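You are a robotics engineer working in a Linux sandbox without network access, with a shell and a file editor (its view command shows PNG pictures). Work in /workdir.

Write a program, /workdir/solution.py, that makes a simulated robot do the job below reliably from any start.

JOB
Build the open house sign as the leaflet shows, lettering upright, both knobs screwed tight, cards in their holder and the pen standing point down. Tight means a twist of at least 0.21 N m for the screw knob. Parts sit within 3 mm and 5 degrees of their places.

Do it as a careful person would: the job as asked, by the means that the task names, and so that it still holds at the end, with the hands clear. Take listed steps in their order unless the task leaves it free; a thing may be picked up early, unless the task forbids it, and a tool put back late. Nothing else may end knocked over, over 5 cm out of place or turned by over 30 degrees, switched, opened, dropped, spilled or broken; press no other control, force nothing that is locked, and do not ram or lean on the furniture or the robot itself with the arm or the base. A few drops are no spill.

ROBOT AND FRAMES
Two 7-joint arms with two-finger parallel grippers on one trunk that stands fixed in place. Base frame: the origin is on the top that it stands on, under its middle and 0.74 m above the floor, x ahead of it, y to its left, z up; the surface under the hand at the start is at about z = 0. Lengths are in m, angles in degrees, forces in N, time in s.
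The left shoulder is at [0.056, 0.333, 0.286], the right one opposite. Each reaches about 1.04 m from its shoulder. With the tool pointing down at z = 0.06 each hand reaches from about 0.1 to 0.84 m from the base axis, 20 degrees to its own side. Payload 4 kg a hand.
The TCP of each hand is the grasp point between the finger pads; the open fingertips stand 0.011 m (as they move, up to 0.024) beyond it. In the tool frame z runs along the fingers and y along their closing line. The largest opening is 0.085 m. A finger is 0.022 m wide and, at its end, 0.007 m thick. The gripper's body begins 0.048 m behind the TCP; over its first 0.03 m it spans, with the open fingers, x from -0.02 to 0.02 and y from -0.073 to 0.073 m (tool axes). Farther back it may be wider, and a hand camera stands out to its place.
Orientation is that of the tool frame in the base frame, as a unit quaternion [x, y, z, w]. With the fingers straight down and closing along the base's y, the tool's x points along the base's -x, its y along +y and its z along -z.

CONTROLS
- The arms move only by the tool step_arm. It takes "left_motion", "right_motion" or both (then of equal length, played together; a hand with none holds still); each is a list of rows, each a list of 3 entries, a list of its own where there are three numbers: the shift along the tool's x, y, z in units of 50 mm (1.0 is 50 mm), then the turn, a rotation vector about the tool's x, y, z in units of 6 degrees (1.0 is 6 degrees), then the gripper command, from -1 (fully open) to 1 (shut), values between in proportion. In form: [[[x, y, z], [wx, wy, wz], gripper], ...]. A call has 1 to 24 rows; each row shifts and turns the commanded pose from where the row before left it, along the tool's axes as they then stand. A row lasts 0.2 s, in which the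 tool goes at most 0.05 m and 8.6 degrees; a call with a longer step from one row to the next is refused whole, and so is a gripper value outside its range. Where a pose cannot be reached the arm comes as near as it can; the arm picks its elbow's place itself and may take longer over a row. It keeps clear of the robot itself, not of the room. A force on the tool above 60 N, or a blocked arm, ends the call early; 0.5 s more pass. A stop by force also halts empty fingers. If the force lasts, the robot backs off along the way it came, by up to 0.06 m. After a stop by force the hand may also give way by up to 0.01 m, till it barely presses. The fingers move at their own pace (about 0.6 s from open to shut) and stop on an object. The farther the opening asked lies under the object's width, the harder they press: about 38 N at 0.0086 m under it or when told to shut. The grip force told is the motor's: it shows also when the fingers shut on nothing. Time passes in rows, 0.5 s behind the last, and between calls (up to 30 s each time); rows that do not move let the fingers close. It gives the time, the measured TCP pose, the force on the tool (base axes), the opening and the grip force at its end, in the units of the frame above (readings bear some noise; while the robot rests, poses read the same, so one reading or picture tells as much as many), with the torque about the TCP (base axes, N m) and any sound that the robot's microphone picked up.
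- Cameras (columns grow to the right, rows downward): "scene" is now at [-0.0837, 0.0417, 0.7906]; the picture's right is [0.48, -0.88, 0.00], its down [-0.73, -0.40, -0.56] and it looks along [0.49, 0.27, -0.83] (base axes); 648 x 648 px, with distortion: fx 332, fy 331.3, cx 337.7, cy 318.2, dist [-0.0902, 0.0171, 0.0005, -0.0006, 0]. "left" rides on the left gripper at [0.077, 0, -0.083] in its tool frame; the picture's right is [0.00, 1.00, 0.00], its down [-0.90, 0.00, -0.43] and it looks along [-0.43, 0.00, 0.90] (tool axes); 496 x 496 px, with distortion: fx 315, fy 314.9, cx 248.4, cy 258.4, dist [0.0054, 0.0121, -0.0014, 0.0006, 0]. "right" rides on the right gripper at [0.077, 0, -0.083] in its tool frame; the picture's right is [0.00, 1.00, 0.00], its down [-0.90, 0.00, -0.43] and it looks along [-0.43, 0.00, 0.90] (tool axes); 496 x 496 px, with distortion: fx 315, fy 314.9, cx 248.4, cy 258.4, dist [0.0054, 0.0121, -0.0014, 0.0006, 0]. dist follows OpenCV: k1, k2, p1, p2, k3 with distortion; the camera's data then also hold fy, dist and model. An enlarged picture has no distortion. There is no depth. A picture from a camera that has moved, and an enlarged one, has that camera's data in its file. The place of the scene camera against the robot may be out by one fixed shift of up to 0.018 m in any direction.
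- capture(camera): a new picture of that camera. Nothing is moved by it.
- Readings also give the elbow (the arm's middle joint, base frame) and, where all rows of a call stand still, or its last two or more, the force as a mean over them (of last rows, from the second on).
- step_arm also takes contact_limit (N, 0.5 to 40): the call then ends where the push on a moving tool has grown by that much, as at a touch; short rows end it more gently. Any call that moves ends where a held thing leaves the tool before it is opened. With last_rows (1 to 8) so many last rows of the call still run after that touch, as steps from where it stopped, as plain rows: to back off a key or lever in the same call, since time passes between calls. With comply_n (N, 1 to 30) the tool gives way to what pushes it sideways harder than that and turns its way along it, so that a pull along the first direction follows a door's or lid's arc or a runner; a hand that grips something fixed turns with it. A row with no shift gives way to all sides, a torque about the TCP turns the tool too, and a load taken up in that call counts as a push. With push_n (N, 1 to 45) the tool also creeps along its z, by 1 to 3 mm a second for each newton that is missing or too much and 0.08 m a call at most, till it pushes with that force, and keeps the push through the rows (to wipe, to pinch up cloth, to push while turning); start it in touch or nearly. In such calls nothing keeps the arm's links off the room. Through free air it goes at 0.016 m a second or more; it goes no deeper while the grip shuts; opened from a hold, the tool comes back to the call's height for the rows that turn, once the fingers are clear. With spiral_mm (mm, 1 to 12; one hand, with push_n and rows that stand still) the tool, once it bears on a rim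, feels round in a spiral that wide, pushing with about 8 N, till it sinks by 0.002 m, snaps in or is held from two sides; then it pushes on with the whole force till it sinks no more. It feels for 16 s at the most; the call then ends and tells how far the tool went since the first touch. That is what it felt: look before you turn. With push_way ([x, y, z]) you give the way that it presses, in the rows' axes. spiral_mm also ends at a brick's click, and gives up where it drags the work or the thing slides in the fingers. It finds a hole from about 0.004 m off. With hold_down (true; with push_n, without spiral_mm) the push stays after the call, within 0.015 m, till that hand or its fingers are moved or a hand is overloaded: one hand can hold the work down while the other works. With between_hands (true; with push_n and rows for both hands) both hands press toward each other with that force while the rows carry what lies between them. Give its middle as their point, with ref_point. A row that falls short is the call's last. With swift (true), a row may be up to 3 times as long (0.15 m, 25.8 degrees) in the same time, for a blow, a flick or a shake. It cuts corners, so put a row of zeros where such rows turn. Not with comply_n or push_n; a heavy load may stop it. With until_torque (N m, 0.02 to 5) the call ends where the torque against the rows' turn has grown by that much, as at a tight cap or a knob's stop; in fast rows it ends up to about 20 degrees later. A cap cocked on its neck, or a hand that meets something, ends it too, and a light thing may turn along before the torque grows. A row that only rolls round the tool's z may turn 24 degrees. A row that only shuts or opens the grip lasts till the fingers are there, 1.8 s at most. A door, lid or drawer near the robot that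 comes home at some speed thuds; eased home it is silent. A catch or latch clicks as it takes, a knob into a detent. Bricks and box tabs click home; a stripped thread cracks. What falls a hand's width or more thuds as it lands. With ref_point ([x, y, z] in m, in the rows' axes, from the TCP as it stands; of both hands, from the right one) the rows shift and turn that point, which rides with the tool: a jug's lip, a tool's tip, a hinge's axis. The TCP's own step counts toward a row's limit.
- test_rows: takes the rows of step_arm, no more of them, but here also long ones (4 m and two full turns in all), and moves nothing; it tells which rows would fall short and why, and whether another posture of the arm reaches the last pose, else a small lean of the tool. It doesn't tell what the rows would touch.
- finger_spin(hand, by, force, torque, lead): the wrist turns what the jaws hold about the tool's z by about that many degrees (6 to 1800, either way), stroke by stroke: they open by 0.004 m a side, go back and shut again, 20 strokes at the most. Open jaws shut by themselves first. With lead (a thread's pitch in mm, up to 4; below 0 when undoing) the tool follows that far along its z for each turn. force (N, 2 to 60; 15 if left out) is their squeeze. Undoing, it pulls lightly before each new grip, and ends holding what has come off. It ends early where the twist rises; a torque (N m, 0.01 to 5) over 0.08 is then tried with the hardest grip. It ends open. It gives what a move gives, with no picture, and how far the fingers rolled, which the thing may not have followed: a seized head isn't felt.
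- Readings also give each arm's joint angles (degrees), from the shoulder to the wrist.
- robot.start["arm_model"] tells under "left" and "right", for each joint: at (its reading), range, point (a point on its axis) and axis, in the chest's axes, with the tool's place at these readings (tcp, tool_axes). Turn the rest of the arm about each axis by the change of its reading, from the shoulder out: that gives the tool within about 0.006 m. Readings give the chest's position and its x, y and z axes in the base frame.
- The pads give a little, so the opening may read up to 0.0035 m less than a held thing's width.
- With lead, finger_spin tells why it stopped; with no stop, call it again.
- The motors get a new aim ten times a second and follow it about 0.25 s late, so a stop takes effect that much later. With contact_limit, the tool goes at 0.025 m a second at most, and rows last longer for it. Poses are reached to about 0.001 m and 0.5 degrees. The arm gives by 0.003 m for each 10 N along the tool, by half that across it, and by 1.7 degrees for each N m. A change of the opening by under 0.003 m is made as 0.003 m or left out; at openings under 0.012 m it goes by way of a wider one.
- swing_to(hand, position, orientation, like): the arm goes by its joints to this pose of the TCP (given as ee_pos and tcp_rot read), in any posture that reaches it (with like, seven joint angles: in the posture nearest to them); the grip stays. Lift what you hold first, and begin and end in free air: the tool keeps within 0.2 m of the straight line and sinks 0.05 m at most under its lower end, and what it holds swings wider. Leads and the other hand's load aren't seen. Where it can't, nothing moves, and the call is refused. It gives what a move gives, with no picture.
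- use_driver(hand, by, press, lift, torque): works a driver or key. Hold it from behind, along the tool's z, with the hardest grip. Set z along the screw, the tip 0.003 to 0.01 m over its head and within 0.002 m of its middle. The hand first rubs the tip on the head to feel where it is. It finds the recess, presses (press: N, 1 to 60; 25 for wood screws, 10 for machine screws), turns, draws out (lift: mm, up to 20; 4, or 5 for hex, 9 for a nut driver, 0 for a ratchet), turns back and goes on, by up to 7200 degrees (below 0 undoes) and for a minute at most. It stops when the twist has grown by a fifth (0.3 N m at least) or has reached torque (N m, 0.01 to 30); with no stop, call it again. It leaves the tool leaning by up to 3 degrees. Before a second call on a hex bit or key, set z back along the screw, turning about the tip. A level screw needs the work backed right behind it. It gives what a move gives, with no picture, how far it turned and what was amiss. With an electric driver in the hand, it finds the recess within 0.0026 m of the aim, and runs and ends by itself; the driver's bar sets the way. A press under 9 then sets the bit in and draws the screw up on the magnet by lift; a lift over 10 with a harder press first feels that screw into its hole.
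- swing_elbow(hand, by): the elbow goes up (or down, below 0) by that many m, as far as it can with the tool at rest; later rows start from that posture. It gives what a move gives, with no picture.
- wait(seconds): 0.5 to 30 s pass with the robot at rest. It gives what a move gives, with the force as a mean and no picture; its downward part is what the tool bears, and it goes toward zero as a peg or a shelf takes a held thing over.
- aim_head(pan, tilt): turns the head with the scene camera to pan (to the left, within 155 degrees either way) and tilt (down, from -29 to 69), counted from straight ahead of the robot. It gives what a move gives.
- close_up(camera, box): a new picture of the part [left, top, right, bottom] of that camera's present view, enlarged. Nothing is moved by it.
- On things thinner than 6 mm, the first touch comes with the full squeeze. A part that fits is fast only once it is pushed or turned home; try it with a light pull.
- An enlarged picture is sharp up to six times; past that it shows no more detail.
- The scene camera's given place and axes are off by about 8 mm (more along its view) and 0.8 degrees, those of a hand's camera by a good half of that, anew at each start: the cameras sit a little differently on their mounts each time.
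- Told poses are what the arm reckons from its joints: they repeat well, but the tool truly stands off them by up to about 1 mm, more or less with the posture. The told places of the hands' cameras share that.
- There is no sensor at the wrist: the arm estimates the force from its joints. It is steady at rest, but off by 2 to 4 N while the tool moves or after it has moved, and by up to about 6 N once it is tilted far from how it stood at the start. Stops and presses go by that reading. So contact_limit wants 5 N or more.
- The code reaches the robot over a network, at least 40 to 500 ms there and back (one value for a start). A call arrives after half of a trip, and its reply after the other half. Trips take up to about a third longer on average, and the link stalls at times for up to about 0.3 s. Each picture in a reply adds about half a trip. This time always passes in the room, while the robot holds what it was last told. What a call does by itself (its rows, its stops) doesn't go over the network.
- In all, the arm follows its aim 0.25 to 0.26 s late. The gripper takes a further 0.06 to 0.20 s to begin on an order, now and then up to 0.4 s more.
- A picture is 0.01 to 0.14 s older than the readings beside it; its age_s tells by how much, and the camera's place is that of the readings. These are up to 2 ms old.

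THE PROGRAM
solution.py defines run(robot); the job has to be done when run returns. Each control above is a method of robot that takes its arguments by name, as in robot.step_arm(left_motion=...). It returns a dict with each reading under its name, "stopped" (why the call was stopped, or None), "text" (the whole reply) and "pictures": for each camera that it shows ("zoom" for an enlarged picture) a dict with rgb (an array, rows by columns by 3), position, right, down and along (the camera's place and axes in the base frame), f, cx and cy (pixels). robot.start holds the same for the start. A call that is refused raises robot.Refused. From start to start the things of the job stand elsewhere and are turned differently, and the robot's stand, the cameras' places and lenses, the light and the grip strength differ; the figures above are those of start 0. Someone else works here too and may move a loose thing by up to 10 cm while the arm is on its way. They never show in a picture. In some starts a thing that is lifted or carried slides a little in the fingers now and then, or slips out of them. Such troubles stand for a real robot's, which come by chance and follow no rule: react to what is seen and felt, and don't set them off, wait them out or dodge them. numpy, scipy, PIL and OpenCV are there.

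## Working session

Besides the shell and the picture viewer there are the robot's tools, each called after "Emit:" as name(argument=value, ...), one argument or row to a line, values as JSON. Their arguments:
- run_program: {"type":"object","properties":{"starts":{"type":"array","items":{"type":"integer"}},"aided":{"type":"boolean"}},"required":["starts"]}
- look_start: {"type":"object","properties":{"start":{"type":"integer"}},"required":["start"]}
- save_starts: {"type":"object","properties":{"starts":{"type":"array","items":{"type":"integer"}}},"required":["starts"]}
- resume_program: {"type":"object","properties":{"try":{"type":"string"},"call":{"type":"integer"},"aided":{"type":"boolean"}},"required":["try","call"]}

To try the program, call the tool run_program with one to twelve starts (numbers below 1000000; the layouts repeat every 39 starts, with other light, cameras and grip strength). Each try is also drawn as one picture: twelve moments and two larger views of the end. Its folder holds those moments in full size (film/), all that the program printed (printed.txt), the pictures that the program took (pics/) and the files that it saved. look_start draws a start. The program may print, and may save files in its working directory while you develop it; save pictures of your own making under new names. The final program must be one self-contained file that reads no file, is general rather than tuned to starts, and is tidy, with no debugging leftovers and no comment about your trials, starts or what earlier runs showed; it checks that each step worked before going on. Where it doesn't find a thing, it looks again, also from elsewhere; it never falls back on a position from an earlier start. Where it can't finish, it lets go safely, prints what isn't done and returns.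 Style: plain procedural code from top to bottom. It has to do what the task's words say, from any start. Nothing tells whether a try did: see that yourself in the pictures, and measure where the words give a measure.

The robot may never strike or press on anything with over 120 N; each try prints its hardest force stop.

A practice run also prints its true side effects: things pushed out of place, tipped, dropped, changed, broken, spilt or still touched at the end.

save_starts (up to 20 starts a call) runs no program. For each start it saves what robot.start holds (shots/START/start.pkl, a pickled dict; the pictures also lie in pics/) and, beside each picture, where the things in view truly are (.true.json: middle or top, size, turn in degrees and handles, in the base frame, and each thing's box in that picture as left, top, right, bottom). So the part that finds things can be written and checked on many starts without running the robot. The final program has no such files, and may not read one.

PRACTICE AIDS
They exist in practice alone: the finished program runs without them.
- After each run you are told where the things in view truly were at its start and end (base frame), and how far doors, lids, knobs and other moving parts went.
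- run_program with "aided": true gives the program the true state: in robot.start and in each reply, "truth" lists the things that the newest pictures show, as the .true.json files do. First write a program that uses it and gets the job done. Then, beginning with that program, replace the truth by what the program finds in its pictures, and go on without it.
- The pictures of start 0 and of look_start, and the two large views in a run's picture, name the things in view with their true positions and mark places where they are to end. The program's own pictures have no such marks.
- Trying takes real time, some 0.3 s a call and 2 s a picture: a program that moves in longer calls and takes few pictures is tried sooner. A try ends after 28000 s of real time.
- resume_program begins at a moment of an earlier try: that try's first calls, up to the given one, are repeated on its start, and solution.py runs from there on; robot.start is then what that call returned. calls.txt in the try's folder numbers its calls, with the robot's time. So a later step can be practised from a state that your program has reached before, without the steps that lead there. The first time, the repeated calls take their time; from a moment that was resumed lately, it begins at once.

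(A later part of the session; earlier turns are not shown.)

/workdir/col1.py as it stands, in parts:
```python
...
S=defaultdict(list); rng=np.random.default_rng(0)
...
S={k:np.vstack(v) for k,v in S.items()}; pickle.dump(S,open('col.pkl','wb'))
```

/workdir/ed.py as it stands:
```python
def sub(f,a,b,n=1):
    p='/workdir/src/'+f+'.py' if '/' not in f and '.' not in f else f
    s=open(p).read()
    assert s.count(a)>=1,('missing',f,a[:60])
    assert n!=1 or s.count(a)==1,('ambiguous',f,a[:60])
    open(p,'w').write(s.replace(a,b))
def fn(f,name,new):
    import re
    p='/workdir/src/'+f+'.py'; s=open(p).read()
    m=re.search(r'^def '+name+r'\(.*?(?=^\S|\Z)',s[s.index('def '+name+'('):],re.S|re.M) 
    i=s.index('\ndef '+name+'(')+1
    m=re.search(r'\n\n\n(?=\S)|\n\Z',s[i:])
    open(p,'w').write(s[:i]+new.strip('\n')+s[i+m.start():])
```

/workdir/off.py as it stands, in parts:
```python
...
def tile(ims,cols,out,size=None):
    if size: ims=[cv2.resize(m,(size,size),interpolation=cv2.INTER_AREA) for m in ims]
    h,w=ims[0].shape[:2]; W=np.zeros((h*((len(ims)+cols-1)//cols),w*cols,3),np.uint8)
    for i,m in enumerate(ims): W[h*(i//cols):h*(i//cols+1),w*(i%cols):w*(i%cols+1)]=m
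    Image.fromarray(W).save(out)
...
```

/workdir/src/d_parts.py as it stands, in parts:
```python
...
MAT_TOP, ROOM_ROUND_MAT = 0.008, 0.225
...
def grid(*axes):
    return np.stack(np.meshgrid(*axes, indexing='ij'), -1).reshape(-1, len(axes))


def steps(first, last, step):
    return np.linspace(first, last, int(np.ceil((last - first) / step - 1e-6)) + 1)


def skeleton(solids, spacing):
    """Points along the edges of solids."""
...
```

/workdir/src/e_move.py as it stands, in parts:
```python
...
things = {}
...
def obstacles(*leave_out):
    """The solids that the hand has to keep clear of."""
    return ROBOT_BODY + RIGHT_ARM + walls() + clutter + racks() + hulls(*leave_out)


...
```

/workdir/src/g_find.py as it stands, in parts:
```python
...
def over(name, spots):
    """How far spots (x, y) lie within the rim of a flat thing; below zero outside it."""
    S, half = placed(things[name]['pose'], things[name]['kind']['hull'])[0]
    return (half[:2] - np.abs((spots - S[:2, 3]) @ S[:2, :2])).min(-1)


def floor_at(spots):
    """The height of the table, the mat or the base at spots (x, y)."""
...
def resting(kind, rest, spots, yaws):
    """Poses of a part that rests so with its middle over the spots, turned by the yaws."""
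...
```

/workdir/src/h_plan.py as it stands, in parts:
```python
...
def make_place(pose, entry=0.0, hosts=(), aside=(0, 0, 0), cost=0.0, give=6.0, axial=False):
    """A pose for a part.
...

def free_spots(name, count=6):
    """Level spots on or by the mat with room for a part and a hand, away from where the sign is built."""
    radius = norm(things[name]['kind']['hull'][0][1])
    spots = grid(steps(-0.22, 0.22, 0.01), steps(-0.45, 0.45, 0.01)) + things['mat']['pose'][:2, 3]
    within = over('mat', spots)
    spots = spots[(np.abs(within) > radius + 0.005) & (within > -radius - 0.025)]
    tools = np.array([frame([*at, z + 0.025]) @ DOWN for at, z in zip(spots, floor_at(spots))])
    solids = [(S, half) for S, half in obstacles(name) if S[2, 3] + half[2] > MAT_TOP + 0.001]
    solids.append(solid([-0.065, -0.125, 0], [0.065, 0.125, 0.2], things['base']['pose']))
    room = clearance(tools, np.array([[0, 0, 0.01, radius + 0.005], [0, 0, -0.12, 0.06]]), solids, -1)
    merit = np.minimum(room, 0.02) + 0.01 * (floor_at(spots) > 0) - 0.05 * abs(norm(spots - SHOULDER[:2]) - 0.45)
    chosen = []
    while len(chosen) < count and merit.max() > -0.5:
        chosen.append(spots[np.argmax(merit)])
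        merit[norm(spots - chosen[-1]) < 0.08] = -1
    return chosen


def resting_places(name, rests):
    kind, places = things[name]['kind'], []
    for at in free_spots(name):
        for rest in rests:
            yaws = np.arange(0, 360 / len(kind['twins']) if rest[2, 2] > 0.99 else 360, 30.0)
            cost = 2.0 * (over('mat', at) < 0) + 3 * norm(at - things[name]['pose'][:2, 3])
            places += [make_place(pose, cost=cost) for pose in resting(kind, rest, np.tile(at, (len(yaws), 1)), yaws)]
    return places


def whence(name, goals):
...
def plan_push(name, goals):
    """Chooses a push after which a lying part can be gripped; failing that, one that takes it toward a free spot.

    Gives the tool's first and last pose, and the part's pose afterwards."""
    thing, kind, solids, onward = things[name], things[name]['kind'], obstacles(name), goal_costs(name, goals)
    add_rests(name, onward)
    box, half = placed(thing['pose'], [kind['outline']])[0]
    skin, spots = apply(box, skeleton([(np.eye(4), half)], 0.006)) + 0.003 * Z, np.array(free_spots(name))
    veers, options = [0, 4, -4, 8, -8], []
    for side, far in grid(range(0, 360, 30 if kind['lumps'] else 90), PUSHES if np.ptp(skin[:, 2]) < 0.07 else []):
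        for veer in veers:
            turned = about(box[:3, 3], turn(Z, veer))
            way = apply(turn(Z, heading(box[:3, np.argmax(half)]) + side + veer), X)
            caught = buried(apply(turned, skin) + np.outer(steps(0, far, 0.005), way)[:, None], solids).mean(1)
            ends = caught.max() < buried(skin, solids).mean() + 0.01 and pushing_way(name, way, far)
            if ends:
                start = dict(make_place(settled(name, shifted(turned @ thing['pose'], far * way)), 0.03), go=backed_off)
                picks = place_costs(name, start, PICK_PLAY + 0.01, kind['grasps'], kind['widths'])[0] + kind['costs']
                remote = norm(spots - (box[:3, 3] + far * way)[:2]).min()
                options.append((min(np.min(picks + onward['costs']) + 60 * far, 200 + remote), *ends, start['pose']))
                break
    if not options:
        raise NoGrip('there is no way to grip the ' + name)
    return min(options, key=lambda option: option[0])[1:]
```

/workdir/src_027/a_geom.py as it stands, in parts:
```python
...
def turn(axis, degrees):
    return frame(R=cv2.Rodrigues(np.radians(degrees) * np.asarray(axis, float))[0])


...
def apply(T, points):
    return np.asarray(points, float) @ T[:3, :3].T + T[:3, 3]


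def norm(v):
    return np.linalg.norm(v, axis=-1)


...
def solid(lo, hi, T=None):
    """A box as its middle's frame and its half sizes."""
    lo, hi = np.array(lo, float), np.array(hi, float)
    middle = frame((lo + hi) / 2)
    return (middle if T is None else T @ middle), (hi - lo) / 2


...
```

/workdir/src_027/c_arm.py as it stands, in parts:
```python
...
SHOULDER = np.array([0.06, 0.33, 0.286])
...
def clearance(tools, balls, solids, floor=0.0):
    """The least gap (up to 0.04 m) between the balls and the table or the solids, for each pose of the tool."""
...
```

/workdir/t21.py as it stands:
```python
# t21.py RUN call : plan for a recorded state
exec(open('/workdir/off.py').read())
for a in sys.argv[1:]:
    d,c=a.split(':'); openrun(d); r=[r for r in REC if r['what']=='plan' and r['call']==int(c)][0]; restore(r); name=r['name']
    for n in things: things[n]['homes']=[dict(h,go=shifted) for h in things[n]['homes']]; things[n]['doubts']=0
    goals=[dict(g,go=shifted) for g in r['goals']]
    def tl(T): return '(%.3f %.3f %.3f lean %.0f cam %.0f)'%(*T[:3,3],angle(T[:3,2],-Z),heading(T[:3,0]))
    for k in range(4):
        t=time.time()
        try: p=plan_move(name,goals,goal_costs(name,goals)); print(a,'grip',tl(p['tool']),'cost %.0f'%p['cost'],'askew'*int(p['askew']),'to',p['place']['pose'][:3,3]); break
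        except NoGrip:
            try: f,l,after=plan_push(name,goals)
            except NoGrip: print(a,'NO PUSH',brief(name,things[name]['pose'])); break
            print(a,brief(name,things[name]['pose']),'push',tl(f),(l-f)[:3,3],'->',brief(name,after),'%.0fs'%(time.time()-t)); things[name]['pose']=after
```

```bash
cd /workdir && python - <<'EOF'
from ed import *
fn('h_plan','free_spots','''
def free_spots(name, attitude, count):
    """Level spots on or by the mat with room for a hand and a part that is turned so, away from where the sign is built."""
    half = things[name]['kind']['hull'][0][1]
    length, radius = (half.max(), norm(np.sort(half)[:2]) + 0.01) if half.max() > 0.06 else (0, norm(half))
    arms = np.outer(steps(-length, length, 0.02), attitude[:3, np.argmax(half)])
    spots = grid(steps(-0.26, 0.26, 0.01), steps(-0.46, 0.46, 0.01)) + things['mat']['pose'][:2, 3]
    within = over('mat', spots[:, None] + arms[:, :2])
    spots = spots[(within.min(1) > radius + 0.005) | (np.abs(within.max(1) + radius + 0.015) < 0.01)]
    stands = np.tile(np.eye(4), (len(spots), 1, 1))
    stands[:, :3, 3] = np.c_[spots, floor_at(spots)]
    solids = [(S, half) for S, half in obstacles(name) if S[2, 3] + half[2] > MAT_TOP + 0.001]
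    solids.append(solid([-0.065, -0.125, 0], [0.065, 0.125, 0.2], things['base']['pose']))
    balls = np.vstack([np.c_[arms + 0.015 * Z, np.full(len(arms), radius + 0.005)], [0, 0, 0.145, 0.06]])
    merit = np.minimum(clearance(stands, balls, solids, -1), 0.02) + 0.01 * (floor_at(spots) > 0)
    merit -= 0.05 * abs(norm(spots - SHOULDER[:2]) - 0.45)
    chosen = []
    while len(chosen) < count and merit.max() > -0.5:
        chosen.append(spots[np.argmax(merit)])
        merit[norm(spots - chosen[-1]) < 0.08] = -1
    return chosen
''')
fn('h_plan','resting_places','''
def resting_places(name, rests):
    kind, places = things[name]['kind'], []
    for rest in rests:
        for yaw in np.arange(0, 360 / len(kind['twins']) if rest[2, 2] > 0.99 else 360, 30.0):
            for at in free_spots(name, turn(Z, yaw) @ rest, 6):
                cost = 2.0 * (over('mat', at) < 0) + 3 * norm(at - things[name]['pose'][:2, 3])
                places.append(make_place(resting(kind, rest, at[None], np.array([yaw]))[0], cost=cost))
    return places
''')
sub('h_plan',"""    skin, spots = apply(box, skeleton([(np.eye(4), half)], 0.006)) + 0.003 * Z, np.array(free_spots(name))
""","""    skin = apply(box, skeleton([(np.eye(4), half)], 0.006)) + 0.003 * Z
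    spots = np.array([*free_spots(name, thing['pose'], 12), things['mat']['pose'][:2, 3] + [0, 0.46]])
""")
sub('h_plan',"def free_spots(name, attitude, count):","def free_spots(name, attitude, count=6):")
sub('h_plan',"free_spots(name, turn(Z, yaw) @ rest, 6)","free_spots(name, turn(Z, yaw) @ rest)")
EOF
python t21.py 027_start106:251 027_start121:257 027_start131:157 027_start90:105 027_start120:95 027_start125:198
```

```text
027_start106:251 (0.2382 0.5781 0.0110 yaw 92.7 tilt 90.0) push (0.241 0.689 0.034 lean 0 cam 89) [-0.001 -0.032  0.   ] -> (0.2376 0.5535 0.0242 yaw 88.7 tilt 90.0) 6s
027_start106:251 grip (0.237 0.542 0.050 lean 53 cam 89) cost 19  to [0.209 0.58  0.101]
027_start121:257 (0.2904 0.5998 0.0110 yaw 90.0 tilt 90.0) push (0.290 0.498 0.037 lean 20 cam 90) [0.    0.087 0.   ] -> (0.2905 0.6798 0.0110 yaw 90.0 tilt 90.0) 5s
027_start121:257 grip (0.290 0.717 0.036 lean 0 cam 90) cost 36  to [0.305 0.735 0.003]
027_start131:157 NO PUSH (0.3606 0.6624 0.0110 yaw 92.1 tilt 90.0)
027_start90:105 (0.4213 0.6566 0.0180 yaw 45.4 tilt 90.0) push (0.421 0.752 0.046 lean 20 cam -180) [ 0.001 -0.127  0.   ] -> (0.4221 0.5366 0.0180 yaw 45.4 tilt 90.0) 3s
027_start90:105 grip (0.422 0.469 0.038 lean 30 cam 90) cost 9  to [0.331 0.242 0.034]
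027_start120:95 grip (0.426 0.728 0.038 lean 22 cam -87) cost 24  to [0.526 0.774 0.01 ]
027_start125:198 (0.4478 0.5138 0.0305 yaw 89.7 tilt 90.5) push (0.448 0.609 0.049 lean 35 cam -90) [-0.    -0.032  0.   ] -> (0.4477 0.4889 0.0318 yaw 89.7 tilt 90.0) 2s
027_start125:198 (0.4477 0.4889 0.0318 yaw 89.7 tilt 90.0) push (0.447 0.378 0.055 lean 0 cam -90) [0.001 0.167 0.   ] -> (0.4486 0.6489 0.0290 yaw 89.7 tilt 90.0) 3s
027_start125:198 (0.4486 0.6489 0.0290 yaw 89.7 tilt 90.0) push (0.449 0.759 0.049 lean 0 cam 90) [-0.    -0.032  0.   ] -> (0.4484 0.6239 0.0290 yaw 89.7 tilt 90.0) 3s
027_start125:198 (0.4484 0.6239 0.0290 yaw 89.7 tilt 90.0) push (0.449 0.734 0.049 lean 0 cam 90) [-0.    -0.032  0.   ] -> (0.4483 0.5989 0.0290 yaw 89.7 tilt 90.0) 3s
```

```bash
cd /workdir && python ev.py 027_start120 post 109; cp a.png b.png; python ev.py 027_start120 post 124; python - <<'EOF'
from PIL import Image
a=Image.open('/workdir/b.png'); b=Image.open('/workdir/a.png')
W=Image.new('RGB',(1920,1280)); W.paste(a,(0,0)); W.paste(b,(0,640)); W.save('/workdir/a.png')
EOF
cat src/b_fit.py
```

```text
027_120 INSP 109 first post  ok  sh 0.62 p 0.72 n 520 e0  18.5 err [ 0.6 -2.1  0.2] tilt  -7.9 yaw    0.9  BAD 17.7s
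{'name': 'grooved post', 'centre': [0.42, 0.74, 0.015], 'size': [0.02, 0.02, 0.184], 'yaw': -90.0, 'tilt': 94, 'foot_top_z': [-0.001, 0.032]}
    (0.4206 0.7389 0.0151 yaw -94.4 tilt 86.1) sh 0.62 p 0.72 sc 0.82
    (0.4209 0.7222 0.0160 yaw -88.3 tilt 85.8) sh 0.54 p 0.73 sc 0.74
    (0.4208 0.7247 0.0158 yaw -95.1 tilt 85.9) sh 0.52 p 0.74 sc 0.73
    (0.4207 0.7343 0.0152 yaw -88.3 tilt 86.0) sh 0.52 p 0.73 sc 0.72
    (0.4208 0.7253 0.0158 yaw 0.9 tilt 94.2) sh 0.53 p 0.68 sc 0.71
027_120 INSP 124 first post  ok  sh 0.62 p 0.90 n 211 e0  11.0 err [ 8.8 -9.8 -8.8] tilt  -8.4 yaw   -1.4  BAD 11.6s
{'name': 'grooved post', 'centre': [0.43, 0.75, 0.015], 'size': [0.02, 0.02, 0.184], 'yaw': -90.0, 'tilt': 94, 'foot_top_z': [-0.001, 0.031]}
    (0.4389 0.7412 0.0061 yaw 0.6 tilt 85.6) sh 0.62 p 0.90 sc 0.84
    (0.4389 0.7381 0.0060 yaw 0.6 tilt 85.9) sh 0.61 p 0.91 sc 0.84
    (0.4390 0.7447 0.0058 yaw 0.6 tilt 85.6) sh 0.60 p 0.91 sc 0.83
    (0.4387 0.7377 0.0065 yaw 0.6 tilt 86.0) sh 0.60 p 0.91 sc 0.83
    (0.4390 0.7535 0.0055 yaw -179.4 tilt 94.5) sh 0.58 p 0.91 sc 0.81

# ---------------------------------------------------------------- fitting models to pictures

CROWD = 60  # more points than this on a model in one picture add little: their errors are alike


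def project(view, points):
    """Pixels of points given in the camera's frame."""
    return points[..., :2] / np.maximum(points[..., 2:], 1e-3) * view['f'] + view['centre']


def pick(image, uv):
    """The nearest pixels; the rim's for points outside the picture."""
    at = np.clip(uv + 0.5, 0, np.array(image.shape[1::-1]) - 1).astype(np.int32)
    return image[at[..., 1], at[..., 0]]


def edge_points(view, model, M, screens=(), step=5.0):
    """Points on the edges that show, closer on short ones; M leads into the camera's frame.

    Also gives each point's edge, with 1 in the place for outlines wherever it is one in this view."""
    E = model['edges'].copy()
    eye = np.linalg.inv(M)[:3, 3]
    sight = unit(eye - (E[:, :3] + E[:, 3:6]) / 2)
    facing = np.array([(sight * E[:, 6:9]).sum(1), (sight * E[:, 9:12]).sum(1)])
    outline = facing.prod(0) < 0
    shown = outline | (E[:, 12] == 0) & (facing.min(0) > 0.05)
    E[:, 12] = outline
    E = E[shown & (apply(M, E[:, :3])[:, 2] > 0.02) & (apply(M, E[:, 3:6])[:, 2] > 0.02)]
    length = np.minimum(norm(project(view, apply(M, E[:, :3])) - project(view, apply(M, E[:, 3:6]))), 4000)
    size, square = norm(E[:, :3] - E[:, 3:6]), np.abs(E[:, 6:12]).sum(1) == 2
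    length *= np.where(square & (size > 0.005), np.sqrt(size.max(initial=0) / size) ** 0.8, 1)
    ends = np.cumsum(length)
    marks = np.arange(step / 2, ends[-1] if len(ends) else 0, step)
    which = np.searchsorted(ends, marks)
    E = E[which]
    points = E[:, 3:6] - ((ends[which] - marks) / length[which])[:, None] * (E[:, 3:6] - E[:, :3])
    seen = pick(view['open'], project(view, apply(M, points))) > 0
    points, E = points[seen], E[seen]
    seen = ~hidden(eye, points, model['cores'], -0.0004) & ~hidden(np.zeros(3), apply(M, points), screens, -0.0004)
    return points[seen], E[seen]


def edge_normals(view, M, points, edges):
    """The points' pixels, and the directions across their edges there, which lead out of the thing."""
    uv = project(view, apply(M, points))
    along, out = (project(view, apply(M, points + 1e-4 * unit(way))) - uv
                  for way in (edges[:, 3:6] - edges[:, :3], edges[:, 6:9] + edges[:, 9:12]))
    normal = unit(along)[:, ::-1] * [1, -1]
    return uv, np.where((normal * out).sum(1, keepdims=True) < 0, -normal, normal)


def sample(image, uv):
    uv = uv.astype(np.float32)
    return cv2.remap(image, uv[..., 0], uv[..., 1], cv2.INTER_LINEAR, borderMode=cv2.BORDER_REPLICATE)


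def nearest_edges(view, colour, edges, uv, normal, reach, scale):
    """For each point the likeliest edge across it: how far off in pixels, and how clear (0 to 1).

    An edge is likelier with the thing's colour on its inner side and, if it is an outline, not on its outer one."""
    span = int(np.ceil(reach)) + 2
    steps = np.arange(-span, span + 1)
    line = uv[:, None] + steps[None, :, None] * normal[:, None]
    side = (normal[:, ::-1] * [1, -1])[:, None]
    profile = sum(sample(view['image'], line + k * side) for k in (-2, -1, 0, 1, 2)) / 5
    slope = norm(profile[:, 2:] - profile[:, :-2])
    mid, before, after = slope[:, 1:-1], slope[:, :-2], slope[:, 2:]
    clear = mid ** 2 / (mid ** 2 + view['faint'] ** 2) * ((mid >= before) & (mid > after))
    paint = likeness(view, colour)
    inner = np.maximum(*(sample(paint, line[:, 2:-2] - k * normal[:, None]) for k in (1.5, 3)))
    outer = np.maximum(*(sample(paint, line[:, 2:-2] + k * normal[:, None]) for k in (3, 3 + 0.002 * scale)))
    suits = np.where(edges[:, 12:13] > 0, inner * (1 - 0.65 * outer), np.minimum(inner, outer))
    suits = np.where(edges[:, 13:] > 0, suits + 0.05, 1)
    best = np.argmax(clear * suits * mid ** 0.3 * np.exp(-0.5 * (steps[2:-2] / (0.6 * reach)) ** 2), 1)
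    m, b, a, clear, suits = (each[np.arange(len(uv)), best] for each in (mid, before, after, clear, suits))
    fine = np.clip(0.5 * (a - b) / np.maximum(2 * m - a - b, 1e-9), -0.5, 0.5)
    return steps[2:-2][best] + fine, clear * np.minimum(suits / 0.35, 1)


def fit(jobs, sigma, reach, step=5.0):
    """Finds the numbers x (0 give or take sigma) that lay models on their edges in pictures.

    A job is (view, model, function from x to the model's frame in the camera's, screens in the camera's frame).
    reach is how far off (m) the edges may be at first. Gives x and, for each job, how many edge points it has and found."""
    sigma = np.array(sigma, float)
    x = np.zeros(len(sigma))
    free = np.flatnonzero(sigma)
    tally = np.zeros((len(jobs), 2))
    for narrowing in (1, 0.6, 0.35, 0.2, 0.1, 0.05, 0):
        marks = []
        for k, (view, model, place, screens) in enumerate(jobs):
            M = place(x)
            points, edges = edge_points(view, model, M, screens, step)
            tally[k] = 0
            if len(points) < 4:
                continue
            uv, normal = edge_normals(view, M, points, edges)
            scale = view['f'] / np.median(apply(M, points)[:, 2])
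            pixels = np.clip(reach * narrowing * scale, 2.5, 60)
            off, clear = nearest_edges(view, model['colour'], edges, uv, normal, pixels, scale)
            tally[k] = len(off), np.sum(clear * np.exp(-0.5 * (off / max(1.2, 0.0003 * scale)) ** 2))
            marks.append((view, place, points, uv + off[:, None] * normal, normal, clear / (1 + len(off) / CROWD), pixels))
        for _ in range(3):
            H, g = np.eye(len(free)), -x[free] / sigma[free]
            for view, place, points, goal, normal, clear, pixels in marks:
                M = place(x)
                now = project(view, apply(M, points))
                miss = ((goal - now) * normal).sum(1)
                J = np.zeros((len(points), len(free)))
                for i, k in enumerate(free):
                    moved = place(x + 1e-3 * sigma * (np.arange(len(x)) == k))
                    if not np.array_equal(moved, M):
                        J[:, i] = ((project(view, apply(moved, points)) - now) * normal).sum(1) * 1e3
                weight = clear / (1 + (miss / (0.3 * pixels)) ** 2) ** 2 / (0.6 * pixels) ** 2
                H += J.T @ (weight[:, None] * J)
                g += J.T @ (weight * miss)
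            x[free] += np.linalg.solve(H, g) * sigma[free]
    return x, tally
```

```bash
cd /workdir && ls && wc -l src/*.py && cat build.sh && cat drops.txt; cat resume.txt 2>/dev/null
```

```text
a.png
a1.png
a2.png
a3.png
b.png
bs.py
bs.sh
bs2.py
bs3.py
build.sh
c.png
col.pkl
col1.py
col2.py
col3.py
d.png
d1.py
d2.py
dd.sh
dev.py
dev_guard.py
devreach.py
devsurvey.py
drops.txt
dry.py
e1.py
ed.py
ev.py
fall.py
ink.py
ink2.py
lg
lint.py
m1.py
m2.py
m3.py
m4.py
m5.py
m6.py
mont.py
o26.py
off.py
pics
pp.py
resume.txt
runs
sh.py
shots
sj.py
slips.py
sm.py
solution.py
src
src_021
src_023
src_024
src_026
src_027
start0
sv.py
t1.py
t10.py
t11.py
t12.py
t13.py
t2.py
t20.py
t21.py
t3.py
t4.py
t5.py
t6.py
t7.py
t8.py
t9.py
tab.py
tr.py
v1.py
why.py
why2.py
   161 src/a_geom.py
   119 src/b_fit.py
   105 src/c_arm.py
   230 src/d_parts.py
   176 src/e_move.py
   135 src/f_see.py
   393 src/g_find.py
   229 src/h_plan.py
   593 src/i_job.py
  2141 total
#!/bin/sh
# usage: build.sh [devfile]  -> solution.py
cat src/[a-z]_*.py $1 > solution.py
(lambda K:{
90:{'skip':K,'green strip':[9],'holder':[4],'pen':[3]},
106:{'skip':K,'blue strip':[8],'cards':[5],'pen':[8]},
120:{'skip':K,'first post':[4],'green strip':[6],'rail':[8]},
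121:{'skip':K,'second post':[8],'blue strip':[5],'holder':[8],'cards':[8]},
122:{'skip':K,'first post':[9],'green strip':[11],'pen':[5]},
123:{'skip':K,'second post':[3],'blue strip':[10],'rail':[4],'cards':[3]},
124:{'skip':K,'red panel':[6],'holder':[2],'pen':[6]},
125:{'skip':K,'red panel':[9],'cards':[6]},
126:{'skip':K,'green strip':[4],'blue strip':[7],'pen':[10]},
128:{'skip':K,'first post':[6],'second post':[11],'rail':[10],'holder':[6]},
130:{'skip':['holder','cards','pen'],'first knob':[5,24],'second knob':[26]},
131:{'skip':K,'green strip':[8],'blue strip':[12],'cards':[10]},
})(['first knob','second knob'])
018 400
```

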